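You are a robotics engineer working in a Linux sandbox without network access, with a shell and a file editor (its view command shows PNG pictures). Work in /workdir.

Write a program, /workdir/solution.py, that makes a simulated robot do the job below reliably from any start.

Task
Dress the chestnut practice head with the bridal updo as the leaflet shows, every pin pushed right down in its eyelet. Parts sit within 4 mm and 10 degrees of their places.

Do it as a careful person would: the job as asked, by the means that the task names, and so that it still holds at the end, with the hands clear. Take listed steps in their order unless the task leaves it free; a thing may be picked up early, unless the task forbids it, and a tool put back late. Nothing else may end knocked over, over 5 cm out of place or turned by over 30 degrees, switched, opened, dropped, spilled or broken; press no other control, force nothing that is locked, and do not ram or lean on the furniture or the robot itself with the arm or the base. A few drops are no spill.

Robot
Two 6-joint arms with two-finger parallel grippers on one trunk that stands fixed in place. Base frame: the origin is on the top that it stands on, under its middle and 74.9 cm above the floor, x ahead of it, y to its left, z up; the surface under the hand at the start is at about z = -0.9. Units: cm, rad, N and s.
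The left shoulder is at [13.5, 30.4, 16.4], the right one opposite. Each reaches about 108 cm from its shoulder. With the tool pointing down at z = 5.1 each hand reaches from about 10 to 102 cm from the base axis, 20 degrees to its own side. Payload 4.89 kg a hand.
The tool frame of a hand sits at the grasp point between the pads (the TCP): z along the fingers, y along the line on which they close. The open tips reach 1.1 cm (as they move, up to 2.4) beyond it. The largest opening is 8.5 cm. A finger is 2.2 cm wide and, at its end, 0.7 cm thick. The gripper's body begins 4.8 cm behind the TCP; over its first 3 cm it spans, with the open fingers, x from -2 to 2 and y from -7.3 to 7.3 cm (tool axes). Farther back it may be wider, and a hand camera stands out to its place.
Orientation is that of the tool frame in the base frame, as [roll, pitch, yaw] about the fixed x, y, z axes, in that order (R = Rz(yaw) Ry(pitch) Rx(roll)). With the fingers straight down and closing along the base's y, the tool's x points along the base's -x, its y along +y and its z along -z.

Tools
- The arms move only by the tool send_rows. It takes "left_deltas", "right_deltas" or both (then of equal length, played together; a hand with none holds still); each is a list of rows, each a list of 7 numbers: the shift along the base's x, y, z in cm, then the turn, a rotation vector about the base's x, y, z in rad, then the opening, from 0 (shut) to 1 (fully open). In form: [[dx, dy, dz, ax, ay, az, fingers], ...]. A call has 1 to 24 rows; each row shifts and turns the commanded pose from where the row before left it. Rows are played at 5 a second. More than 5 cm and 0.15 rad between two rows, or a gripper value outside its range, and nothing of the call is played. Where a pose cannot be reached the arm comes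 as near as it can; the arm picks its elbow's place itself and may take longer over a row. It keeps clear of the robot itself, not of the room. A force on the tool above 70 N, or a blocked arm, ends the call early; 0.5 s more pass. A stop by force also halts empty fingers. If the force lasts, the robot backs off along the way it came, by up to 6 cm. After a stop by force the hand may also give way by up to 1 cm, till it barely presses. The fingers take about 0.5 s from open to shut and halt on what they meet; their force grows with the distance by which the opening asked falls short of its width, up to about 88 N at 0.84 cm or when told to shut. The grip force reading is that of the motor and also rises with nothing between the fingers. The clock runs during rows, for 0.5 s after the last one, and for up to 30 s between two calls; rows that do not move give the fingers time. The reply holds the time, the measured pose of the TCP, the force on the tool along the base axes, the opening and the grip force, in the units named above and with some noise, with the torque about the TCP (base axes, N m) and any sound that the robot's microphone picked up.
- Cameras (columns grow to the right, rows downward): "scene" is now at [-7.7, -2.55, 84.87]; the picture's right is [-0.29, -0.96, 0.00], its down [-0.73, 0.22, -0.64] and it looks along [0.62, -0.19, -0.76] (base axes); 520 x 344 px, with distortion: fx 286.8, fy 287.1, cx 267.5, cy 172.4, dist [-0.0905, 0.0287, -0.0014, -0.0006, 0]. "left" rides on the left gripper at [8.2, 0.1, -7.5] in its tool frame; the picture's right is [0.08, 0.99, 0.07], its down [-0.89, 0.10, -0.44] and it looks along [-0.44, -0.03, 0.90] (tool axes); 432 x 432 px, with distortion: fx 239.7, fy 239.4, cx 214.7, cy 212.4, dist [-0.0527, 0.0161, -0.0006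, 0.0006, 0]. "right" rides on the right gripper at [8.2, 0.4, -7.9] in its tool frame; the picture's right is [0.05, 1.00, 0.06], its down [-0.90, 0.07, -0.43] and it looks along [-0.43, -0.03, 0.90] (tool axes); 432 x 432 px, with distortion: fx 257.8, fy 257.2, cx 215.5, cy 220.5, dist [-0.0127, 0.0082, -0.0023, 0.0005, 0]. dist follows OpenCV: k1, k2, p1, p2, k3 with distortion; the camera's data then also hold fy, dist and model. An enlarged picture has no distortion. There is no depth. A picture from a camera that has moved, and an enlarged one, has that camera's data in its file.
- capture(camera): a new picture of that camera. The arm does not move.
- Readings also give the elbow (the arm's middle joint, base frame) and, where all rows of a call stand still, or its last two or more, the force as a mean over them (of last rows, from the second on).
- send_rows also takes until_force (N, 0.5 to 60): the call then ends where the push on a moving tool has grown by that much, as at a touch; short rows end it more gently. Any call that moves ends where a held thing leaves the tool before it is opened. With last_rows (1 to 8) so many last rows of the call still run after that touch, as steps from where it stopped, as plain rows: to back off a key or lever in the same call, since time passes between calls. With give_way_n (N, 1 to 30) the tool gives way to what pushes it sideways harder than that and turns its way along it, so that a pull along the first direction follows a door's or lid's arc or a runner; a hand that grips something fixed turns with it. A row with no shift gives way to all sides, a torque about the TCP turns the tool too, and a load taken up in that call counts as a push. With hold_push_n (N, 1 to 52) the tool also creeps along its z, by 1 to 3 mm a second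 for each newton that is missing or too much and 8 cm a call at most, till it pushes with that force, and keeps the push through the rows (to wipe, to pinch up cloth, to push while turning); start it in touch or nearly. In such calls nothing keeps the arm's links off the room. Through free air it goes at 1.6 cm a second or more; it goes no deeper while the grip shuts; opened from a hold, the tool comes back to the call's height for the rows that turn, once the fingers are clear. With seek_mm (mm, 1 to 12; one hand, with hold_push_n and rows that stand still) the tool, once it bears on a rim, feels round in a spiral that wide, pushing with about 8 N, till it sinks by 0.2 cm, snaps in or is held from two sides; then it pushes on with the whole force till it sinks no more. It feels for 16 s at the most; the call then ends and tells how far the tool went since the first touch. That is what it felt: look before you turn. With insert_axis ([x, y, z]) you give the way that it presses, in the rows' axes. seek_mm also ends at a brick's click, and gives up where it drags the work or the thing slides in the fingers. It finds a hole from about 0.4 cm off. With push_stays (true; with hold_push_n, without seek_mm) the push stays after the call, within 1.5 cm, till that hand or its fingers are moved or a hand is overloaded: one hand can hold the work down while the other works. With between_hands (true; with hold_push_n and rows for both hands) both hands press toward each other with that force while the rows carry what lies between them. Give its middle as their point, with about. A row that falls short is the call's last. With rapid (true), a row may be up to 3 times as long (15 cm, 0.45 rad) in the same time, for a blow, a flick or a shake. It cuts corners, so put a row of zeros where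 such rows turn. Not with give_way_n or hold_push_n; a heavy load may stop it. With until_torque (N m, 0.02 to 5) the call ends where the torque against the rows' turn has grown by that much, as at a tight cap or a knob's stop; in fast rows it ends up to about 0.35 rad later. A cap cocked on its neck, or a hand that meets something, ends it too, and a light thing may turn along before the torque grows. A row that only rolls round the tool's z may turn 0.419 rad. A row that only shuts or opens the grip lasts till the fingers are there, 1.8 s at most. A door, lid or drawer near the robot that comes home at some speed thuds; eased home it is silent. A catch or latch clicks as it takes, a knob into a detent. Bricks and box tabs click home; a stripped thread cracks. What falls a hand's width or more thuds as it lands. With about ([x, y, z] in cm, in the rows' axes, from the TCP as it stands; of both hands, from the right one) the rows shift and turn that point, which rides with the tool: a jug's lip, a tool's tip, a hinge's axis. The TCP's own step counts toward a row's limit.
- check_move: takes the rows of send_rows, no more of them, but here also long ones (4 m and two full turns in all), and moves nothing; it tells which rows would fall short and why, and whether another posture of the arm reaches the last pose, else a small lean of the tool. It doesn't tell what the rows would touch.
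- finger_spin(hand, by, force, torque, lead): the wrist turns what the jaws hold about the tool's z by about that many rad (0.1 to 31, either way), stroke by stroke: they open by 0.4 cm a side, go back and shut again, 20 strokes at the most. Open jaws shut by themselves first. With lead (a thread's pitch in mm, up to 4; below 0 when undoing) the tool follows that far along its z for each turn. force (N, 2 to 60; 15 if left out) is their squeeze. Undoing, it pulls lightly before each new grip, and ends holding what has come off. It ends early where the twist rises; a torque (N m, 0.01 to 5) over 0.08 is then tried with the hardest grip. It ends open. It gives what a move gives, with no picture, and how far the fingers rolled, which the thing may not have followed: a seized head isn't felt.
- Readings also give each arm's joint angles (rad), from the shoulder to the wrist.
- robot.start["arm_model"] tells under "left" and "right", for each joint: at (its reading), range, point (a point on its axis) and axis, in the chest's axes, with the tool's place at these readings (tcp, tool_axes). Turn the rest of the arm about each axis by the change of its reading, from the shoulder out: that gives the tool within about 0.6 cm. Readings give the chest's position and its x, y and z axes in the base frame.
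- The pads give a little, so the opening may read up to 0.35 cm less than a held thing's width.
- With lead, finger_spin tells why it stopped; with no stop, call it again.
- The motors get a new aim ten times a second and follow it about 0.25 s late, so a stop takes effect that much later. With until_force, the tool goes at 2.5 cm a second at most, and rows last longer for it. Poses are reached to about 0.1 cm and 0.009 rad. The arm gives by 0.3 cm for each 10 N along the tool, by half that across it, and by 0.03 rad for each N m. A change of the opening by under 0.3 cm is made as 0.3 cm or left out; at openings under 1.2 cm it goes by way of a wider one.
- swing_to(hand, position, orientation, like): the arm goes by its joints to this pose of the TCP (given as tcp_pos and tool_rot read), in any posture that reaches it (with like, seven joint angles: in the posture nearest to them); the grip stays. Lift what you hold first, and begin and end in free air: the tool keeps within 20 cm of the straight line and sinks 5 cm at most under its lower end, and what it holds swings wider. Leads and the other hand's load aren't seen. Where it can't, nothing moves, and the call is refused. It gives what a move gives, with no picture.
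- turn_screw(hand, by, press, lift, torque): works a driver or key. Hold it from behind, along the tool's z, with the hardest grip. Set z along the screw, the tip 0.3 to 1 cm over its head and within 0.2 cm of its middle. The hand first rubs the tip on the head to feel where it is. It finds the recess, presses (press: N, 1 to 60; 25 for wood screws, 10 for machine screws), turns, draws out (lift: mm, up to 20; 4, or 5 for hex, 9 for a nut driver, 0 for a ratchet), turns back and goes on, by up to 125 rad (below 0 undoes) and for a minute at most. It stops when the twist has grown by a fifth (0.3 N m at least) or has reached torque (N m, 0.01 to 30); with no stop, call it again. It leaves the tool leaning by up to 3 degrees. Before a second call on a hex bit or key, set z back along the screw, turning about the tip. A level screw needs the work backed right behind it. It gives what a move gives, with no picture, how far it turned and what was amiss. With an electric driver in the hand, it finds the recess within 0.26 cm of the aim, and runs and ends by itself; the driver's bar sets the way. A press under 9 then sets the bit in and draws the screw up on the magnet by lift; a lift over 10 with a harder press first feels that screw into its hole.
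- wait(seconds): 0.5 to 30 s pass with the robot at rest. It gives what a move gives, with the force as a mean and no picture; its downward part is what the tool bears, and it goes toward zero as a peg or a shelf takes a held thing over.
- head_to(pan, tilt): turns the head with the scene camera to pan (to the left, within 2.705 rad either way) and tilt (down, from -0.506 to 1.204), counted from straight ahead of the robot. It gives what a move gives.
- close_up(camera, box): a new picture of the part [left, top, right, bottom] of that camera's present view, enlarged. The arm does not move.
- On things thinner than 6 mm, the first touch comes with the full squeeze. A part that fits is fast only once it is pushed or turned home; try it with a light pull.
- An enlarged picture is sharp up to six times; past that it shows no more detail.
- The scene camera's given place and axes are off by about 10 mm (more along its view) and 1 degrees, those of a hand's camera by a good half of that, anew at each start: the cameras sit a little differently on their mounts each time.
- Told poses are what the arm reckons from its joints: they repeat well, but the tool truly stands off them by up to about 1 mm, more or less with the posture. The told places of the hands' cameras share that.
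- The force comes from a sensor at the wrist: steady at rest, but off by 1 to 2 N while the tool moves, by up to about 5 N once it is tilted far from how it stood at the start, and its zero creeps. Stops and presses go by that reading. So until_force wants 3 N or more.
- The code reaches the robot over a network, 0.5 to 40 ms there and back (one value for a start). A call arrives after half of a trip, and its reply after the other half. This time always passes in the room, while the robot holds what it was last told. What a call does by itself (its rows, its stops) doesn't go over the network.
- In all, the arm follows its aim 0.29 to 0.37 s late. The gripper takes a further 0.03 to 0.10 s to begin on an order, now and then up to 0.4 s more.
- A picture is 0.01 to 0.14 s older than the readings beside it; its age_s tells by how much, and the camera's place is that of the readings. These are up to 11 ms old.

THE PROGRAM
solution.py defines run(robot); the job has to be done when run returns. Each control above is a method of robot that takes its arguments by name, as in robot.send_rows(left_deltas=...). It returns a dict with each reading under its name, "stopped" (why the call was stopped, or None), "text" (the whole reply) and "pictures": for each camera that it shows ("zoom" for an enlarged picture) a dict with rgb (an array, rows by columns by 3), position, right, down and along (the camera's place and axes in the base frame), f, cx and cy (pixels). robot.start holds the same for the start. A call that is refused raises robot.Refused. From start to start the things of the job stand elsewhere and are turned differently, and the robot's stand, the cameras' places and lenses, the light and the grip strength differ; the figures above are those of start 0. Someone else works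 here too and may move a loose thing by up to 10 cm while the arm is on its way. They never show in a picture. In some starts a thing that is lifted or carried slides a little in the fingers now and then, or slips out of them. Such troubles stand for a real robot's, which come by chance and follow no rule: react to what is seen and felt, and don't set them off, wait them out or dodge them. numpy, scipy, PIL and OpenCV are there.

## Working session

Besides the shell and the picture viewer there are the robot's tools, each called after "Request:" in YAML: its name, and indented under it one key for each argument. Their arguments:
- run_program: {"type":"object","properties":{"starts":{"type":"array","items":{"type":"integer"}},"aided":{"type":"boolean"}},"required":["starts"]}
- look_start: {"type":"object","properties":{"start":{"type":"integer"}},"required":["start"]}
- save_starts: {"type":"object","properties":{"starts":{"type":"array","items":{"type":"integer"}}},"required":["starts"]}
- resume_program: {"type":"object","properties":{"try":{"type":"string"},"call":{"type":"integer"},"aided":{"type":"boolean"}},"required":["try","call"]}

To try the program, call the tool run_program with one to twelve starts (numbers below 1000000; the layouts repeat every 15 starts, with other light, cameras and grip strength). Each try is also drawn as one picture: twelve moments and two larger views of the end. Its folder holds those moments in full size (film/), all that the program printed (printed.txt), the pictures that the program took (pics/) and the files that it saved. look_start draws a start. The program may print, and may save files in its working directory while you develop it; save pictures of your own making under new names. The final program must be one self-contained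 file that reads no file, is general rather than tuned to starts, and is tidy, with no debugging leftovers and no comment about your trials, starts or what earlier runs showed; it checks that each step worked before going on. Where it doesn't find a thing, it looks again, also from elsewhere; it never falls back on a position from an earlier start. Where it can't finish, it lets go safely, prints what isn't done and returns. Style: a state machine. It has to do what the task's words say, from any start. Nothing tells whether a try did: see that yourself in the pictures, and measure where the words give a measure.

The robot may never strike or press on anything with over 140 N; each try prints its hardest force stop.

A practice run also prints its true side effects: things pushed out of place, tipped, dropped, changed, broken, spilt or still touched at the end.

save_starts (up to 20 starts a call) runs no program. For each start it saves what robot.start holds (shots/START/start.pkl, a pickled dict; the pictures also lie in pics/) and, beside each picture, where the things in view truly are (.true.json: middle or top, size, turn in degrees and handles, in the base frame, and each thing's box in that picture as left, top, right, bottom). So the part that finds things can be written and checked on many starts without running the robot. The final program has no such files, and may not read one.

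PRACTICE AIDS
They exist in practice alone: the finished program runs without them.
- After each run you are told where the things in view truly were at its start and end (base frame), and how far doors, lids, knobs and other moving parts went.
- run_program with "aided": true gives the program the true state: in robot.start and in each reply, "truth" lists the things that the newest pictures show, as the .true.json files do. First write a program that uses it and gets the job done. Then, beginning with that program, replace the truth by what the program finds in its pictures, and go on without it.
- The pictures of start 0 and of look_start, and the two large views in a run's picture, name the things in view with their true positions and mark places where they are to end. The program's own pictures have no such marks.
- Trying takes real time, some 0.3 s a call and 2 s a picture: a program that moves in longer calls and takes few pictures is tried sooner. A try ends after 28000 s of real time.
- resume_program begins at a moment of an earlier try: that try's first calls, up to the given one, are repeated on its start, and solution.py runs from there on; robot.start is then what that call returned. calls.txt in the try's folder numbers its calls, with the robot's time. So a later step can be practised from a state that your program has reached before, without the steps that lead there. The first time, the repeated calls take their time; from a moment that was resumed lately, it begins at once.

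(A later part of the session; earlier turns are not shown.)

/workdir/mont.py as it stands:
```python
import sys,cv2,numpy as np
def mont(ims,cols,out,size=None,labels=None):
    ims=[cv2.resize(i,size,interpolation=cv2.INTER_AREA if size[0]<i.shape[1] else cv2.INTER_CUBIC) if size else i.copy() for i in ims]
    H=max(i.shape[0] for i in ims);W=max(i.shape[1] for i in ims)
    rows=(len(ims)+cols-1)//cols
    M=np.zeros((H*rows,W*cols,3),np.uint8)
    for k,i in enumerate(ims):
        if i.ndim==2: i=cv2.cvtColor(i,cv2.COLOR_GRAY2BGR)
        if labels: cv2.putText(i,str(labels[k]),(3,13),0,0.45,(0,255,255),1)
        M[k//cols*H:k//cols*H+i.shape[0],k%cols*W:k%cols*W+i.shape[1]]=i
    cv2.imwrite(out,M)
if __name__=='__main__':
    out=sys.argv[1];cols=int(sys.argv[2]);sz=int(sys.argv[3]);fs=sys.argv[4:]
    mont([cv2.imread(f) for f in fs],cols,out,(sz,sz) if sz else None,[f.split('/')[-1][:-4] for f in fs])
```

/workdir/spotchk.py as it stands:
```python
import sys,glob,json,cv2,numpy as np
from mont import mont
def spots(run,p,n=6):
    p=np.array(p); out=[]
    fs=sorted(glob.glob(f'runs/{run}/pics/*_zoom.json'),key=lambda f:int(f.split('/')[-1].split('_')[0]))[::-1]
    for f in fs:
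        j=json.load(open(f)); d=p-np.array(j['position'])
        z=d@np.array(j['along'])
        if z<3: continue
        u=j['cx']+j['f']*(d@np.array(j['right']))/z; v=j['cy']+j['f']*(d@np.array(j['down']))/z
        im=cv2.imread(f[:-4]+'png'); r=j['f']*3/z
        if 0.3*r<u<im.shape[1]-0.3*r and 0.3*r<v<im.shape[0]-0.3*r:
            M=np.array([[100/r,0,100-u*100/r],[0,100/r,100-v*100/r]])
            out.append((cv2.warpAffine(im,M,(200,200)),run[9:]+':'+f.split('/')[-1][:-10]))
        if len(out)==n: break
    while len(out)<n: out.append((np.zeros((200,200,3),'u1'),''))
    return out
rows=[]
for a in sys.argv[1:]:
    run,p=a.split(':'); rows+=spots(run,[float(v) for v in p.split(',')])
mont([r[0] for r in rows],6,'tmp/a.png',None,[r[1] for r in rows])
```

Request:
run_program:
  starts: [75,77,78,81,85,88,209,224]

```text
start 75: the program ran to its end; ended at 1774 s after 1116 calls; force stops 1, the hardest at 70 N; side effects: none; picture: runs/051_start75/film.png
truly, at the start (base frame, cm): hair bun middle [63.2, -26.2, 0.7], turned -125.0 degrees; plait ring middle [66.1, 6.3, 0.1], turned 84.0 degrees; pin curl middle [54.5, -37.6, 1.1], turned 35.0 degrees; pin curl middle [80.4, -49.7, 0.3], turned 37.0 degrees; pin curl middle [68.0, -66.3, 1.1], turned -158.0 degrees; pin curl middle [79.4, -42.6, 0.3], turned -39.0 degrees; pin curl middle [61.3, -42.6, 1.1], turned 84.0 degrees; pearl pin middle [89.9, 4.1, 2.1], turned 127.0 degrees; blossom pin middle [85.2, -2.6, 0.0], turned -148.0 degrees; pearl pin middle [91.8, 8.0, 2.1], turned 148.0 degrees; blossom pin middle [87.8, 10.0, 1.9], turned -54.0 degrees; pearl pin middle [93.8, 12.0, 2.1], turned 137.0 degrees; rose pin middle [60.4, -52.5, -0.1], turned 78.0 degrees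; leaflet middle [40.2, -44.1, 12.5], turned 74.0 degrees
truly, at the end (base frame, cm): hair bun middle [77.5, -20.6, 20.1], turned -141.0 degrees; plait ring middle [77.6, -20.6, 18.6], turned 31.0 degrees; pin curl middle [80.4, -20.5, 21.2], turned 124.0 degrees; pin curl middle [75.2, -19.0, 21.2], turned -47.0 degrees; pin curl middle [78.6, -23.2, 21.2], turned -100.0 degrees; pin curl middle [75.3, -22.3, 21.2], turned 92.0 degrees; pin curl middle [78.3, -17.8, 21.2], turned 7.0 degrees; pearl pin middle [83.0, -22.0, 19.6], turned -169.0 degrees; blossom pin middle [74.7, -15.7, 19.4], turned -86.0 degrees; blossom pin middle [80.5, -25.5, 19.4], turned -159.0 degrees; pearl pin middle [78.9, -15.1, 19.6], turned 133.0 degrees; blossom pin middle [72.7, -23.6, 19.4], turned -148.0 degrees; pearl pin middle [76.2, -26.1, 19.6], turned 75.0 degrees; blossom pin middle [82.4, -17.7, 19.4], turned -75.0 degrees; rose pin middle [77.5, -20.5, 21.6], turned 55.0 degrees; leaflet middle [40.2, -44.1, 12.5], turned 74.0 degrees
Setback in pick: the pearl did not come along.
Setback in carry: the left arm was stopped: stopped in row 20 (left hand): the held thing left the tool; the commanded pose is now the measured one.
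Setback in pick: the fingers missed the blossom.
Setback in carry: the right arm was stopped: stopped in row 21 (right hand): the held thing left the tool; the commanded pose is now the measured one.

start 77: the program ran to its end; ended at 1670 s after 1034 calls; force stops 0; side effects: none; picture: runs/051_start77/film.png
truly, at the start (base frame, cm): hair bun middle [82.8, -11.8, 0.9], turned -110.0 degrees; plait ring middle [57.6, 14.5, 0.3], turned 69.0 degrees; pin curl middle [81.5, -19.8, 0.5], turned -10.0 degrees; pin curl middle [73.3, -33.1, 1.4], turned -132.0 degrees; pin curl middle [67.8, -17.9, 1.4], turned -65.0 degrees; pin curl middle [66.4, -10.6, 1.4], turned 178.0 degrees; pin curl middle [86.3, -41.4, 1.4], turned -43.0 degrees; pearl pin middle [83.2, 19.3, 2.6], turned 167.0 degrees; blossom pin middle [78.1, 19.0, 2.4], turned 129.0 degrees; pearl pin middle [82.8, 24.4, 2.6], turned -57.0 degrees; blossom pin middle [77.8, 24.0, 2.4], turned -48.0 degrees; pearl pin middle [82.5, 29.4, 2.6], turned -156.0 degrees; blossom pin middle [77.4, 29.1, 2.4], turned 144.0 degrees; pearl pin middle [82.2, 34.5, 2.6], turned 10.0 degrees; blossom pin middle [77.1, 34.1, 2.4], turned 173.0 degrees; rose pin middle [75.0, -28.8, 0.1], turned -134.0 degrees
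truly, at the end (base frame, cm): hair bun middle [76.9, 0.9, 23.1], turned -126.0 degrees; plait ring middle [77.0, 1.0, 21.5], turned 49.0 degrees; pin curl middle [76.9, 4.2, 24.4], turned 7.0 degrees; pin curl middle [80.0, 2.0, 24.4], turned -150.0 degrees; pin curl middle [78.8, -1.6, 24.4], turned -159.0 degrees; pin curl middle [75.0, -1.6, 24.4], turned 63.0 degrees; pin curl middle [73.8, 1.9, 24.4], turned -127.0 degrees; pearl pin middle [77.4, -5.4, 22.5], turned -155.0 degrees; blossom pin middle [81.2, 5.9, 22.3], turned 36.0 degrees; pearl pin middle [83.5, 1.5, 22.5], turned 73.0 degrees; blossom pin middle [72.8, -3.9, 22.3], turned -124.0 degrees; pearl pin middle [70.5, 0.5, 22.5], turned 64.0 degrees; blossom pin middle [81.9, -3.2, 22.3], turned -69.0 degrees; pearl pin middle [76.5, 7.5, 22.5], turned -49.0 degrees; blossom pin middle [72.0, 5.3, 22.3], turned -141.0 degrees; rose pin middle [77.0, 1.1, 24.8], turned 38.0 degrees
Setback in carry: the right arm was stopped: stopped in row 20 (right hand): the held thing left the tool; the commanded pose is now the measured one.
Setback in carry: the right arm was stopped: stopped in row 7 (right hand): the held thing left the tool; the commanded pose is now the measured one.

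start 78: the program ran to its end; ended at 1595 s after 952 calls; force stops 0; side effects: none; picture: runs/051_start78/film.png
truly, at the start (base frame, cm): hair bun middle [62.3, -25.7, 1.3], turned -15.0 degrees; plait ring middle [67.0, 10.3, 0.8], turned 91.0 degrees; pin curl middle [92.1, -17.1, 1.8], turned -107.0 degrees; pin curl middle [79.0, -54.8, 1.8], turned 57.0 degrees; pin curl middle [78.3, -23.4, 1.8], turned 162.0 degrees; pin curl middle [86.6, -22.8, 1.8], turned 6.0 degrees; pin curl middle [56.7, 0.0, 1.8], turned -12.0 degrees; pearl pin middle [85.3, 17.3, 2.8], turned 177.0 degrees; blossom pin middle [80.9, 17.1, 2.6], turned 124.0 degrees; pearl pin middle [85.1, 21.8, 2.8], turned -8.0 degrees; blossom pin middle [80.7, 21.6, 2.6], turned 126.0 degrees; pearl pin middle [84.9, 26.2, 2.8], turned -138.0 degrees; blossom pin middle [80.5, 26.0, 2.6], turned -58.0 degrees; pearl pin middle [84.7, 30.7, 2.8], turned -159.0 degrees; blossom pin middle [82.3, 37.2, 0.3], turned -19.0 degrees; rose pin middle [71.1, -17.4, 0.6], turned -139.0 degrees
truly, at the end (base frame, cm): hair bun middle [79.1, -7.8, 20.9], turned -53.0 degrees; plait ring middle [79.2, -7.7, 19.4], turned 1.0 degrees; pin curl middle [81.8, -6.8, 22.0], turned 111.0 degrees; pin curl middle [77.4, -10.1, 22.0], turned -179.0 degrees; pin curl middle [76.3, -6.9, 22.0], turned 173.0 degrees; pin curl middle [79.0, -5.0, 22.0], turned -101.0 degrees; pin curl middle [80.8, -10.0, 22.0], turned -61.0 degrees; pearl pin middle [84.9, -7.7, 20.4], turned 88.0 degrees; blossom pin middle [83.3, -3.7, 20.2], turned 62.0 degrees; pearl pin middle [79.3, -13.4, 20.4], turned 1.0 degrees; blossom pin middle [83.3, -11.7, 20.2], turned -149.0 degrees; pearl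 pin middle [73.5, -7.8, 20.4], turned 78.0 degrees; blossom pin middle [75.3, -11.8, 20.2], turned -100.0 degrees; pearl pin middle [79.2, -2.0, 20.4], turned -167.0 degrees; blossom pin middle [75.2, -3.8, 20.2], turned -100.0 degrees; rose pin middle [79.1, -7.8, 22.4], turned -36.0 degrees
Setback in pick: the curl seems to have moved.
Setback in inspect: the curl is not where it was.

start 81: the program ran to its end; ended at 1493 s after 884 calls; force stops 0; side effects: none; picture: runs/051_start81/film.png
truly, at the start (base frame, cm): hair bun middle [60.5, 17.4, 1.2], turned 15.0 degrees; plait ring middle [60.2, 32.4, 0.5], turned 123.0 degrees; pin curl middle [72.7, -20.3, 1.6], turned -116.0 degrees; pin curl middle [80.4, -10.8, 1.6], turned 148.0 degrees; pin curl middle [84.0, -5.5, 0.7], turned 153.0 degrees; pin curl middle [87.1, 4.3, 1.6], turned -43.0 degrees; pin curl middle [101.8, -36.1, 1.6], turned -174.0 degrees; pearl pin middle [84.1, 31.5, 2.9], turned -179.0 degrees; blossom pin middle [79.0, 31.5, 2.7], turned 85.0 degrees; pearl pin middle [84.2, 36.6, 2.9], turned -53.0 degrees; blossom pin middle [79.1, 36.6, 2.7], turned -20.0 degrees; pearl pin middle [84.2, 41.7, 2.9], turned 60.0 degrees; blossom pin middle [79.1, 41.7, 2.7], turned 89.0 degrees; pearl pin middle [84.2, 46.8, 2.9], turned -8.0 degrees; blossom pin middle [79.1, 46.8, 2.7], turned 9.0 degrees; rose pin middle [89.8, -20.2, 4.0], turned -61.0 degrees
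truly, at the end (base frame, cm): hair bun middle [80.5, 10.8, 23.5], turned 98.0 degrees; plait ring middle [80.5, 11.0, 21.9], turned 98.0 degrees; pin curl middle [82.8, 8.5, 24.9], turned -88.0 degrees; pin curl middle [77.2, 11.3, 24.9], turned 11.0 degrees; pin curl middle [83.4, 12.2, 24.9], turned 56.0 degrees; pin curl middle [80.1, 14.0, 24.9], turned 160.0 degrees; pin curl middle [79.0, 7.8, 24.9], turned -8.0 degrees; pearl pin middle [74.1, 10.1, 23.0], turned 42.0 degrees; blossom pin middle [84.5, 16.1, 22.7], turned -39.0 degrees; pearl pin middle [81.5, 4.5, 23.0], turned -16.0 degrees; blossom pin middle [75.3, 15.0, 22.7], turned -6.0 degrees; pearl pin middle [87.0, 11.8, 23.0], turned 168.0 degrees; blossom pin middle [76.6, 5.8, 22.7], turned 53.0 degrees; pearl pin middle [79.7, 17.5, 23.0], turned -29.0 degrees; blossom pin middle [85.8, 7.0, 22.7], turned 83.0 degrees; rose pin middle [80.5, 10.9, 25.3], turned 17.0 degrees
Setback in pick: the fingers met something at the bun.

start 85: the program ran to its end; ended at 1406 s after 862 calls; force stops 0; side effects: none; picture: runs/051_start85/film.png
truly, at the start (base frame, cm): hair bun middle [52.0, 11.6, 1.2], turned -154.0 degrees; plait ring middle [63.4, 29.2, 0.6], turned 82.0 degrees; pin curl middle [94.9, -28.2, 0.8], turned 92.0 degrees; pin curl middle [85.3, 9.9, 0.8], turned 7.0 degrees; pin curl middle [64.8, -7.8, 0.8], turned 179.0 degrees; pin curl middle [76.9, -1.9, 0.8], turned -7.0 degrees; pin curl middle [78.2, -33.5, 0.8], turned 59.0 degrees; pearl pin middle [78.2, 49.0, 2.7], turned -122.0 degrees; blossom pin middle [74.3, 46.8, 2.5], turned 34.0 degrees; pearl pin middle [76.0, 53.0, 2.7], turned 173.0 degrees; blossom pin middle [72.0, 50.7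, 2.5], turned 119.0 degrees; pearl pin middle [73.7, 56.9, 2.7], turned 164.0 degrees; blossom pin middle [69.8, 54.7, 2.5], turned -50.0 degrees; pearl pin middle [71.5, 60.9, 2.7], turned 126.0 degrees; blossom pin middle [67.5, 58.7, 2.5], turned -69.0 degrees; rose pin middle [78.3, -17.8, 0.4], turned 41.0 degrees
truly, at the end (base frame, cm): hair bun middle [75.4, 16.4, 21.1], turned -116.0 degrees; plait ring middle [75.2, 16.6, 19.6], turned 101.0 degrees; pin curl middle [72.6, 16.8, 22.3], turned 32.0 degrees; pin curl middle [78.1, 17.8, 22.3], turned -92.0 degrees; pin curl middle [74.2, 13.8, 22.3], turned 16.0 degrees; pin curl middle [74.8, 19.3, 22.3], turned -145.0 degrees; pin curl middle [77.5, 14.4, 22.3], turned 15.0 degrees; pearl pin middle [74.1, 22.3, 20.6], turned -115.0 degrees; blossom pin middle [70.4, 19.8, 20.4], turned 29.0 degrees; pearl pin middle [69.5, 15.5, 20.6], turned 129.0 degrees; blossom pin middle [78.5, 21.4, 20.4], turned 53.0 degrees; pearl pin middle [76.4, 10.9, 20.6], turned 108.0 degrees; blossom pin middle [71.9, 11.7, 20.4], turned -113.0 degrees; pearl pin middle [80.9, 17.8, 20.6], turned 174.0 degrees; blossom pin middle [80.1, 13.4, 20.4], turned -23.0 degrees; rose pin middle [75.3, 16.5, 22.7], turned 14.0 degrees
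Setback in pick: the bun did not come along.

start 88: the simulator could not run this start; take another

start 209: the simulator could not run this start; take another

start 224: the program ran to its end; ended at 1324 s after 807 calls; force stops 0; side effects: none; picture: runs/051_start224/film.png
truly, at the start (base frame, cm): hair bun middle [55.8, -18.1, 1.7], turned 41.0 degrees; plait ring middle [47.0, 11.4, 1.1], turned 84.0 degrees; pin curl middle [54.9, -38.4, 1.3], turned 65.0 degrees; pin curl middle [60.6, -32.5, 1.3], turned 0.0 degrees; pin curl middle [66.1, -49.5, 1.3], turned 86.0 degrees; pin curl middle [81.7, -45.7, 1.3], turned 152.0 degrees; pin curl middle [82.8, -22.1, 1.3], turned 126.0 degrees; pearl pin middle [79.4, 14.9, 3.3], turned 102.0 degrees; blossom pin middle [74.5, 15.5, 3.1], turned 1.0 degrees; pearl pin middle [80.0, 19.8, 3.3], turned 35.0 degrees; blossom pin middle [75.1, 20.4, 3.1], turned 132.0 degrees; pearl pin middle [80.5, 24.6, 3.3], turned 173.0 degrees; blossom pin middle [75.7, 25.2, 3.1], turned -157.0 degrees; pearl pin middle [81.1, 29.5, 3.3], turned -62.0 degrees; blossom pin middle [76.3, 30.1, 3.1], turned 156.0 degrees; rose pin middle [70.2, -20.8, 0.9], turned -5.0 degrees
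truly, at the end (base frame, cm): hair bun middle [70.6, -5.3, 23.1], turned 15.0 degrees; plait ring middle [70.4, -5.4, 21.5], turned -92.0 degrees; pin curl middle [70.8, -2.2, 24.4], turned -128.0 degrees; pin curl middle [72.2, -8.0, 24.4], turned 76.0 degrees; pin curl middle [67.6, -4.2, 24.4], turned -6.0 degrees; pin curl middle [73.6, -4.4, 24.4], turned 18.0 degrees; pin curl middle [68.5, -7.7, 24.4], turned -60.0 degrees; pearl pin middle [76.7, -5.6, 22.6], turned -131.0 degrees; blossom pin middle [66.2, -0.7, 22.4], turned 49.0 degrees; blossom pin middle [74.7, -9.9, 22.4], turned -34.0 degrees; pearl pin middle [64.2, -5.1, 22.6], turned 35.0 degrees; blossom pin middle [65.9, -9.7, 22.4], turned 122.0 degrees; rose pin middle [70.4, -5.3, 24.8], turned -133.0 degrees; leaflet middle [29.3, -36.9, 12.9], turned 82.0 degrees
```

```bash
cd /workdir
python spotchk.py 051_start75:72.1,-19.2,20.4 051_start224:70.7,0.85,23.5 051_start224:70.2,-11.6,23.5; grep -v -E "^[0-9]+ [0-9.]+ s (send_rows|close_up|wait|check_move)$" runs/051_start75/calls.txt | head; grep -n "stopped" solution.py
```

```text
3 5.5 s head_to
4 5.5 s capture
1108:        self.stopped = reply["stopped"]
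1209:            if self.stopped:
1228:        if self.stopped:
1229:            raise Mislaid(f"the {self.hand} arm was stopped: {self.stopped}")
1266:        return not self.stopped
```

View /workdir/tmp/a.png

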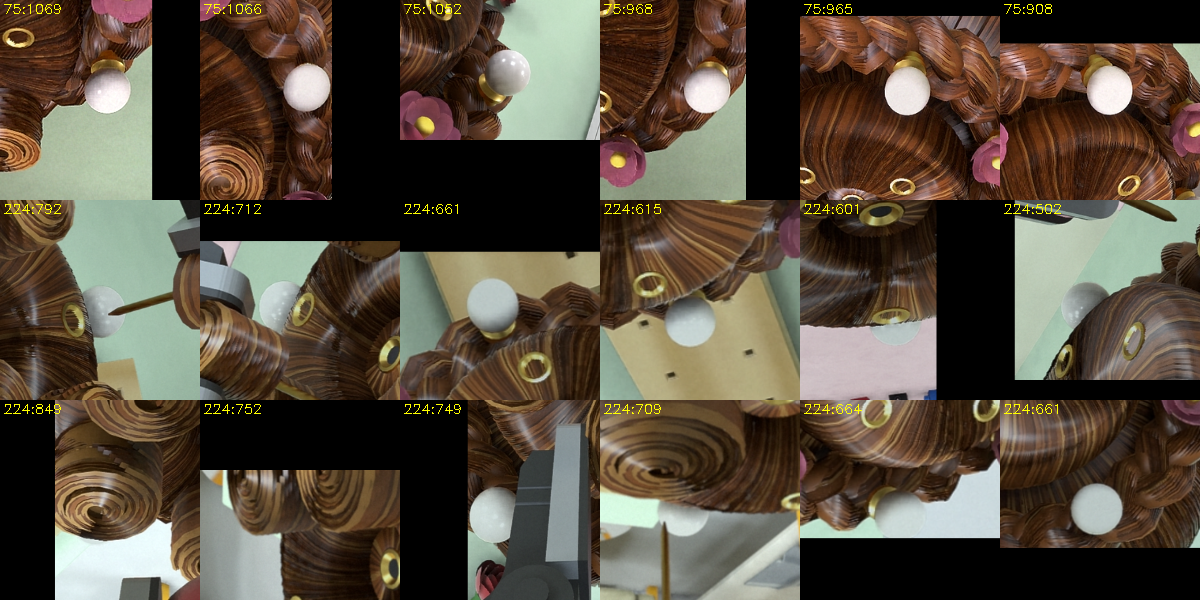

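View /workdir/runs/051_start75/film.png

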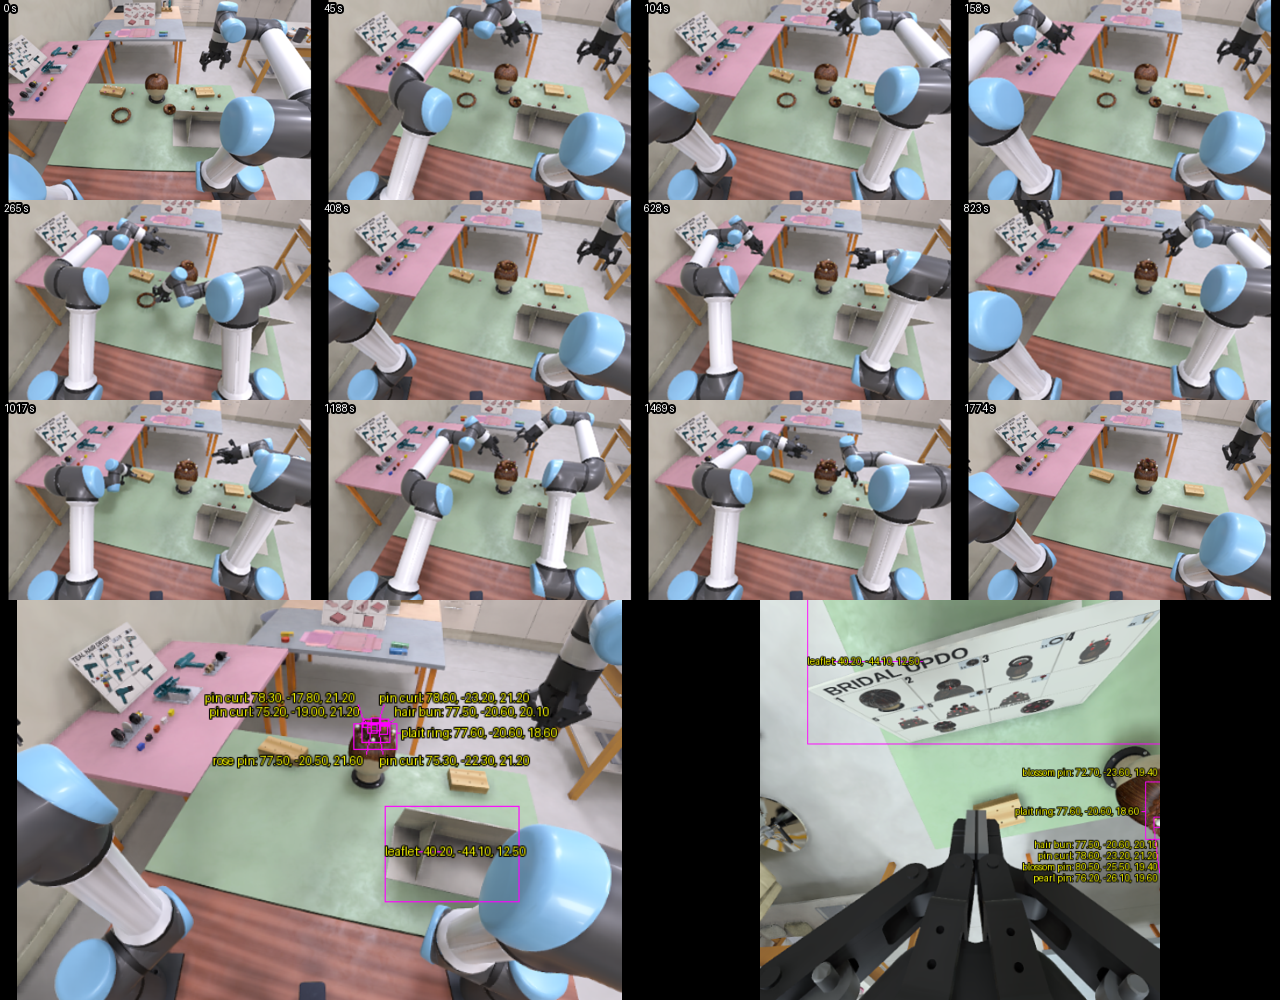

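```bash
cd /workdir && sed -n 1195,1300p solution.py; grep -n "missed the" solution.py
```

```text
            near.append(branch + [new])
            facing = min(far, key=lambda b: norm((b[-1] - new) * Linkage.WEIGHT))
            if free(new, facing[-1]):
                route = near[-1] + facing[::-1]
                return route if step % 2 == 0 else route[::-1]
        return None

    # -- moving

    def _play(self, rows, **options):
        for first in range(0, len(rows), 24):
            batch = [[float(v) for v in row] for row in rows[first:first + 24]]
            reply = self.robot.send_rows(**{self.hand + "_deltas": batch}, **options)
            self._read(reply)
            if self.stopped:
                break
        return reply

    def _row(self, shift=(0, 0, 0), rotation=(0, 0, 0)):
        return [*shift, *rotation, np.clip(self.grip / MAX_OPENING, 0, 1)]

    def _follow(self, route):
        """Moves along a route of postures, easing in and out."""
        pace, self.haven = 0.65 if len(self.load) else 0.9, None
        dense = np.vstack([np.linspace(a, b, 200) for a, b in zip(route, route[1:])])
        places, axes = self.linkage.pose(dense)
        turns = Rotation.from_matrix(axes[1:] @ axes[:-1].transpose(0, 2, 1)).magnitude()
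        spent = np.r_[0, np.cumsum(np.maximum(norm(np.diff(places, axis=0)) / 5, turns / 0.15))] / pace
        speeds = np.r_[0.4, np.ones(int(spent[-1]) + 1), 0.4]
        marks = np.r_[0, np.cumsum(speeds)] * spent[-1] / speeds.sum()
        places, axes = self.linkage.pose(np.stack([np.interp(marks, spent, q) for q in dense.T], 1))
        turns = Rotation.from_matrix(axes[1:] @ axes[:-1].transpose(0, 2, 1)).as_rotvec()
        self._play([self._row(s, t) for s, t in zip(np.diff(places, axis=0), turns)])
        if self.stopped:
            raise Mislaid(f"the {self.hand} arm was stopped: {self.stopped}")

    def _step_aside(self):
        """Parks if there is a way. Returns whether there was."""
        route = self._route(self.parked, self.MARGIN) or self._route(self.parked, self.TIGHT_MARGIN)
        if route:
            self._follow(route)
        return bool(route)

    def travel(self, goal):
        """Goes to a posture through free air. The other arm, if it holds nothing, makes room where it has to."""
        for _ in range(3):
            route = self._route(goal, self.MARGIN)
            if not route and not len(self.partner.load):
                if not self.partner._step_aside() and self._step_aside():
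                    self.partner._step_aside()
                route = self._route(goal, self.MARGIN)
            route = route or self._route(goal, self.TIGHT_MARGIN)
            if not route:
                raise Setback(f"the {self.hand} arm finds no free way")
            self._follow(route)
            if norm(self.place - self.linkage.pose(goal)[0]) < 1.0:
                return
        raise Setback(f"the {self.hand} arm fell short")

    def go_to(self, place, axes):
        self.travel(self.linkage.solve(place, axes)[0])

    def park(self):
        self.travel(self.parked)

    def slide(self, place, axes=None, step=0.5, until_force=5.0):
        """Goes straight to a pose, `step` cm a row. Returns whether it got there without meeting that force."""
        shift, self.haven = place - self.place, self.place if self.haven is None else self.haven
        rotation = np.zeros(3) if axes is None else turn_between(self.axes, axes)
        count = int(max(norm(shift) / step, norm(rotation) / 0.06)) + 1
        self._play([self._row(shift / count, rotation / count)] * count, until_force=until_force)
        return not self.stopped

    def back_off(self):
        """Returns to where the last way through free air ended."""
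        if self.haven is not None:
            self.slide(self.haven, until_force=15)

        self.grip = float(np.clip(opening, 0, MAX_OPENING))
        self._play([self._row()])

    def grips(self):
        """Whether something keeps the fingers apart."""
        return self.squeeze > 2.5 and self.opening > 0.07

    # -- looking

    def camera_pose(self, place, axes):
        """Where the camera truly is when the tool is at this pose."""
        return (place + axes @ (self.mount_place + self.mount_axes @ self.fix[:3]),
                axes @ self.mount_axes @ Rotation.from_rotvec(self.fix[3:]).as_matrix())

    def viewpoints(self, target, sights, distances, aim=(0.0, -0.2)):
        """Free postures that see the target along the given lines of sight, at `aim` (tangents) in the picture.

        Returns the postures and, for each, the index of its line of sight.
        """
        index, rolls = grid(np.arange(len(sights)), np.arange(0, 2 * np.pi, np.pi / 9))
        eye, eye_axes = self.camera_pose(np.zeros(3), np.eye(3))
        line = eye_axes @ unit([*aim, 1.0])
        frames = np.array([np.stack([*across(s), s], 1) for s in sights])
        axes = frames[index] @ turn(UP, rolls) @ np.stack([*across(line), line])
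        places = target - (sights * np.reshape(distances, (-1, 1)))[index] - axes @ eye
        postures, gaps = self.rate(places, axes, self.surroundings() + self.partner.body())
        good = (gaps > 1.5) & (postures[:, 2] > 0.35)
2099:            raise Setback("the fingers missed the leaflet")
2117:            raise Mislaid(f"the fingers missed the {part.name}")
```

```bash
cd /workdir && n=$(grep -n "    def pick" solution.py | cut -d: -f1); sed -n "$n,+75p" solution.py; python - <<'E'
L=[l.split() for l in open('/workdir/runs/051_start75/calls.txt')]
s='';prev=0
for l in L:
    if not l[0].isdigit(): continue
    n,t,k=int(l[0]),float(l[1]),l[3]
    if 740<t<1120:
        if n%20==0: s+=f'\n[{n} {t:.0f}] '
        s+= 'C ' if k=='close_up' else f'{t-prev:.1f} '
    prev=t
print(s)
E
```

```text
    def pick(self):
        arm, take, part = self.arm, self.move.take, self.part
        arm.set_grip(take.opening)
        arm.go_to(take.place + take.empty_way, take.axes)
        picture = arm.close_up(part.centre, 2 * part.shape.section.reach + 2)
        bulk, shaft = part.share([picture], part.shape.bulk, 0.5), part.share([picture], part.shape.pieces[:1])
        if max(bulk, 0.75 * shaft) < 0.3 / (1 + 3 * self.bench.troubles(part)):
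            raise Setback(f"the {part.name} seems to have moved")
        if arm.slide(take.place + 0.2 * take.empty_way, take.axes):
            arm.slide(take.place, take.axes, 0.25)
        if norm(arm.place - take.place) > 0.45:
            raise Mislaid(f"the fingers met something at the {part.name}")
        arm.set_grip(take.hold.width - (0.9 * part.shape.radius if part.name == "curl" else 0.8))
        arm.settle()
        if not arm.grips():
            raise Mislaid(f"the fingers missed the {part.name}")
        self.hold, arm.load = take.hold.as_seen(part, arm), take.hold.load(part.shape)
        self.retries = self.misses = 0
        self.bench.loose.remove(part)
        if not arm.slide(arm.place + take.loaded_way, until_force=15) or not arm.grips():
            arm.set_grip(take.opening)
            raise Mislaid(f"the {part.name} did not come along")
        return self.carry

    def carry(self):
        arm, put = self.arm, self.put
        arm.go_to(put.place + put.loaded_way, put.axes)
        if not arm.grips():
            raise Mislaid(f"the {self.part.name} slipped out")
        return self.align if self.direct else self.lay_down

    def lay_down(self):
        arm, put, part = self.arm, self.put, self.part
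        if arm.slide(put.place + UP, put.axes):
            arm.slide(put.place, put.axes, 0.25, 3)
        laid = self.hold.carried(part.shape, arm)
        part.centre, part.axes = laid.centre, laid.axes
        self.let_go()
        self.bench.loose.append(part)
        self.detours += 1
        if self.detours > 4:
            raise Setback(f"the {part.name} finds no good place on the table")
        return self.inspect

    def let_go(self):
        arm = self.arm
        arm.set_grip(self.hold.width + self.hold.plays[-1])
        self.hold, arm.load = None, arm.load[:0]
        arm.slide(arm.place + self.put.empty_way, until_force=10)

    # -- states that fit a part

    def align(self):
        """Holds the part just over its seat, sees how it truly sits in the fingers, and sets it right."""
        arm, bench, put = self.arm, self.bench, self.put
        seats, depth = bench.seats()
        self.seat = min(seats, key=lambda seat: norm(seat.centre - put.centre))
        arm.slide(self.at_rim() + UP, put.axes)
        held = self.see_held()
        if held is None:
            return self.try_again()
        self.hold = self.hold.as_seen(held, arm)
        held = self.hold.carried(held.shape, arm)
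        # The part is set upright, or else as nearly upright as its loose fit needs.
        lean = unit(held.axis * [1, 1, 0]) * min(norm(held.axis[:2]), 0.06)
        goals = [Poses.into([self.seat], depth, 1.0, swung(held.axes, way), 10) for way in (UP, UP + lean)]
        stances = [best_stance(arm, self.hold, held.shape, poses, bench.obstacles()) for poses in goals]
        if not any(stances):
            raise Setback(f"the {held.name} sits badly in the fingers")
        self.put = min(filter(None, stances), key=lambda stance: stance.cost + 2 * (stance is stances[1]))
        if norm(turn_between(arm.axes, self.put.axes)) < 0.25:
            return self.lower
        arm.slide(arm.place + 2 * UP)
        arm.go_to(self.at_rim() + 3 * UP, self.put.axes)
        return self.try_again()

1.1 2.8 4.3 1.0 0.8 5.4 0.8 3.5 1.0 C C 2.6 1.0 
[480 764] C C 2.8 1.0 C C 3.7 1.0 C C 2.5 1.0 C C 3.7 1.0 C C 1.2 5.0 
[500 792] 4.4 1.1 C C 1.4 1.0 C C 2.5 1.0 C C 4.0 1.0 C C 2.6 1.0 C C 
[520 810] 3.1 1.0 C C 11.6 1.0 C 3.3 1.0 C 4.0 1.0 C 2.9 1.0 C 1.8 3.1 1.0 C 
[540 845] 2.4 1.4 1.7 1.0 2.8 4.4 1.6 1.0 C 4.5 1.0 C 5.3 1.1 C 1.3 1.0 0.9 2.6 1.2 
[560 879] 1.0 1.8 1.1 3.2 2.2 4.0 1.8 3.2 1.0 C 2.7 1.0 C 3.2 4.2 1.0 C 1.7 1.2 0.9 
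[580 914] 1.0 1.6 0.8 4.8 4.3 1.0 C C 2.4 1.0 C C 1.6 1.0 C C 5.3 1.0 C C 
[600 942] 2.8 1.0 C C 3.9 1.0 C C 1.4 5.1 4.6 1.0 C C 1.7 1.0 C C 3.2 1.0 
[620 967] C C 3.1 1.0 C C 3.2 1.0 C C 3.4 1.0 C C 11.0 1.0 C 3.7 1.0 C 
[640 1000] 3.8 1.0 C 2.4 1.0 C 2.1 5.4 1.0 C 2.3 1.6 1.6 1.0 2.8 4.4 1.4 1.0 C 2.3 
[660 1033] 1.0 C 1.2 1.0 0.8 2.8 1.2 0.8 1.1 1.8 1.8 1.0 C 2.7 1.0 C 1.4 1.6 3.7 1.6 
[680 1061] 2.9 1.0 C 3.4 1.0 C 1.7 3.0 1.0 C 2.4 1.4 1.6 1.0 2.8 3.5 5.0 1.6 1.0 C 
[700 1097] 4.1 1.0 C 2.7 1.0 C 1.2 1.0 0.8 2.8 1.4 1.0 2.0 1.1 1.4 4.0 1.6 
```

```bash
cd /workdir && cmp solution.py bak/049/solution_clean.py && cat > solution.py <<'E'
def run(robot):
    print(robot.start["stopped"])
    print(robot.start["text"][:1200])
    robot.capture(camera="left")
    robot.capture(camera="right")
E
```

```text
(no output)
```

Request:
resume_program:
  try: "051_start75"
  call: 579

```text
start 75: the program ran to its end; ended at 913 s after 2 calls; force stops 1, the hardest at 70 N; side effects: updo blossom is still touched; picture: runs/052_start75/film.png
truly, at the start (base frame, cm): hair bun middle [63.2, -26.2, 0.7], turned -125.0 degrees; plait ring middle [66.1, 6.3, 0.1], turned 84.0 degrees; pin curl middle [54.5, -37.6, 1.1], turned 35.0 degrees; pin curl middle [80.4, -49.7, 0.3], turned 37.0 degrees; pin curl middle [68.0, -66.3, 1.1], turned -158.0 degrees; pin curl middle [79.4, -42.6, 0.3], turned -39.0 degrees; pin curl middle [61.3, -42.6, 1.1], turned 84.0 degrees; pearl pin middle [89.9, 4.1, 2.1], turned 127.0 degrees; blossom pin middle [85.2, -2.6, 0.0], turned -148.0 degrees; pearl pin middle [91.8, 8.0, 2.1], turned 148.0 degrees; blossom pin middle [87.8, 10.0, 1.9], turned -54.0 degrees; pearl pin middle [93.8, 12.0, 2.1], turned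 137.0 degrees; rose pin middle [60.4, -52.5, -0.1], turned 78.0 degrees; leaflet middle [40.2, -44.1, 12.5], turned 74.0 degrees
truly, at the end (base frame, cm): hair bun middle [77.5, -20.5, 20.1], turned -147.0 degrees; plait ring middle [77.5, -20.5, 18.6], turned 29.0 degrees; pin curl middle [54.5, -37.6, 1.1], turned 35.0 degrees; pin curl middle [80.4, -49.7, 0.3], turned 37.0 degrees; pin curl middle [68.0, -66.3, 1.1], turned -158.0 degrees; pin curl middle [79.4, -42.6, 0.3], turned -39.0 degrees; pin curl middle [61.3, -42.6, 1.1], turned 84.0 degrees; blossom pin middle [88.3, 16.3, 1.9], turned -178.0 degrees; pearl pin middle [75.9, -26.0, 19.6], turned 74.0 degrees; blossom pin middle [92.6, 21.1, -0.3], turned 58.0 degrees; rose pin middle [60.4, -52.5, -0.1], turned 78.0 degrees; pin holder middle [90.8, 11.0, 0.7], turned 64.0 degrees; leaflet middle [40.2, -44.1, 12.5], turned 74.0 degrees
stopped in row 1 (left hand): the force on the tool passed its limit at 70 N (the readings are from after the stop); the commanded pose is now the measured one
time_s: 913.4
left_tcp_pos: [92.75, 21.99, 3.05]
left_tool_rot: [-2.696, 0.0, -1.834]
left_wrist_force: [-1.2, 0.6, 2.0]
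left_mean force: [-2.73, 0.25, 6.58]
left_torque: [0.0, -0.06, -0.02]
left_gripper_width: 0.4
left_grip_force: 0.1
left_joint angles: [0.051, 0.958, 0.0, 1.152, 2.546, 1.48, 1.379]
left_elbow: [40.69, 39.49, 40.79]
right_tcp_pos: [44.6, -47.83, 45.74]
right_tool_rot: [-3.138, -0.002, 2.646]
right_wrist_force: [0.8, -0.3, -0.6]
right_mean force: [0.78, -0.09, -0.52]
right_torque: [0.07, 0.12, 0.01]
right_gripper_width: 8.51
right_grip_force: 0.1
right_joint angles: [-0.497, -0.248, 0.0, 1.499, 1.248, 1.574, -0.002]
right_elbow: [-2.79, -36.4, 57.6]
left joints allow a turn about the tool's z of: [4.363, -1.571]
chest position: [-0.0, -0.0, 16.4]
chest axes: [[1.0, 0.0, 0.0001], [0.0, 1.0, 0.0], [-0.0001, 0.0, 1.0]]
head pan, tilt: [0.0, 0.85]
stops so far: 1, the hardest at 70 N
stopped in row 1 (left hand): the force on the tool passed its limit at 70 N (the readings are from after the stop); the commanded pose is now the measured one
```

```bash
cd /workdir && cp bak/049/solution_clean.py solution.py && cmp solution.py runs/051_start75/solution.py && echo restored; ls -d runs/052*; ls runs/052*/pics | tail
```

```text
restored
runs/052_start75
632_left.json
632_left.png
633_right.json
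633_right.png
```

```bash
cd /workdir && cmp solution.py bak/049/solution_clean.py && cmp solution.py runs/051_start75/solution.py && echo "solution.py is the tested clean build" && wc -l solution.py; ls runs/051_start75/pics | grep -E "^6[0-3][0-9]_zoom.png"; python mont.py tmp/a.png 3 400 $(ls runs/051_start75/pics/6[12][0-9]_zoom.png | tail -4) runs/052_start75/pics/632_left.png
```

```text
solution.py is the tested clean build
2382 solution.py
601_zoom.png
605_zoom.png
620_zoom.png
623_zoom.png
627_zoom.png
638_zoom.png
639_zoom.png
```

View /workdir/tmp/a.png

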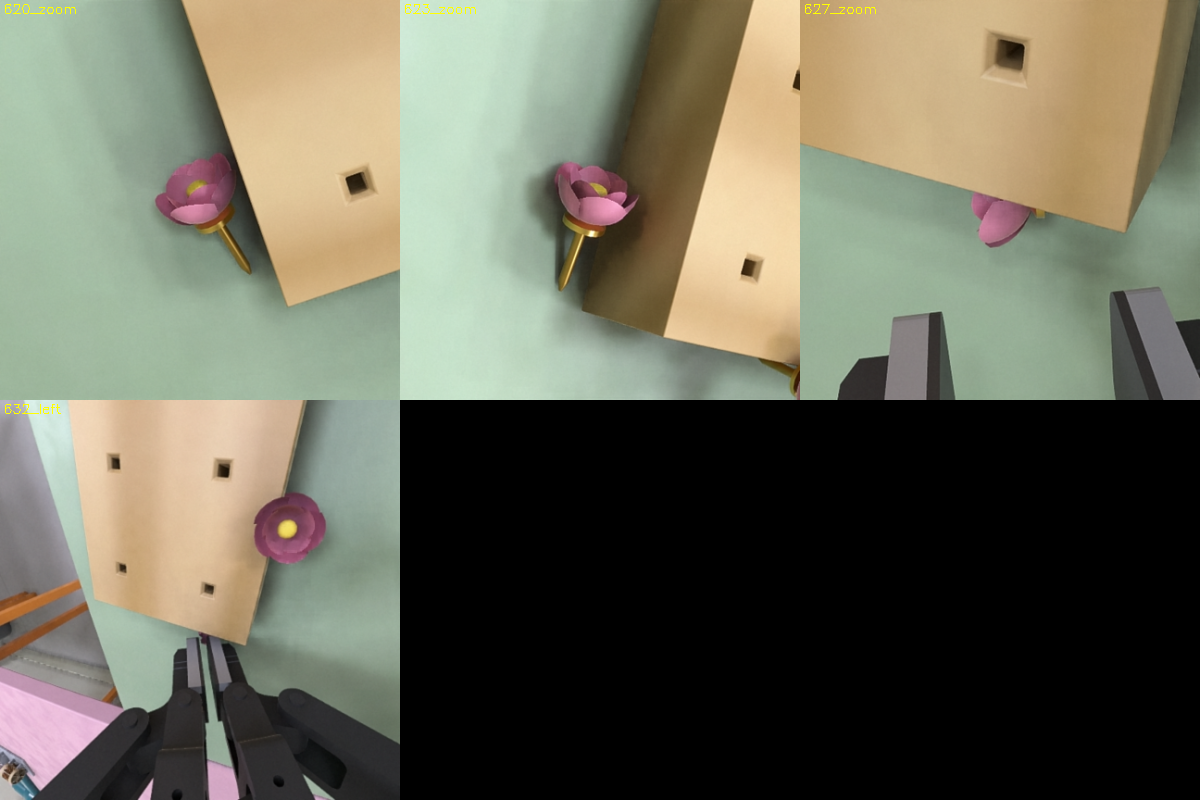

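```bash
cd /workdir && for d in runs/049_* runs/050_* runs/051_*; do [ -s $d/calls.txt ] && cmp -s $d/solution.py solution.py && echo "$(basename $d) drops=$(grep -c -E 'left the tool|slipped out' $d/printed.txt) failed_grips=$(grep -c -E 'did not come along|fingers missed|met something|sits badly' $d/printed.txt) not_done=$(grep -c 'Not done' $d/printed.txt)"; done | tee tmp/count.txt; wc -l < tmp/count.txt; python -c "import ast;ast.parse(open('solution.py').read());print('parses')"
```

```text
049_start110 drops=0 failed_grips=0 not_done=0
049_start125 drops=0 failed_grips=0 not_done=0
049_start140 drops=1 failed_grips=0 not_done=0
049_start155 drops=0 failed_grips=0 not_done=0
049_start170 drops=0 failed_grips=0 not_done=0
049_start65 drops=2 failed_grips=0 not_done=0
050_start67 drops=1 failed_grips=0 not_done=0
050_start68 drops=0 failed_grips=0 not_done=0
050_start69 drops=0 failed_grips=1 not_done=0
050_start71 drops=0 failed_grips=1 not_done=0
050_start72 drops=0 failed_grips=0 not_done=0
050_start76 drops=0 failed_grips=1 not_done=0
050_start79 drops=0 failed_grips=0 not_done=0
051_start224 drops=0 failed_grips=0 not_done=0
051_start75 drops=2 failed_grips=2 not_done=0
051_start77 drops=2 failed_grips=0 not_done=0
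051_start78 drops=0 failed_grips=0 not_done=0
051_start81 drops=0 failed_grips=1 not_done=0
051_start85 drops=0 failed_grips=1 not_done=0
19
parses
```

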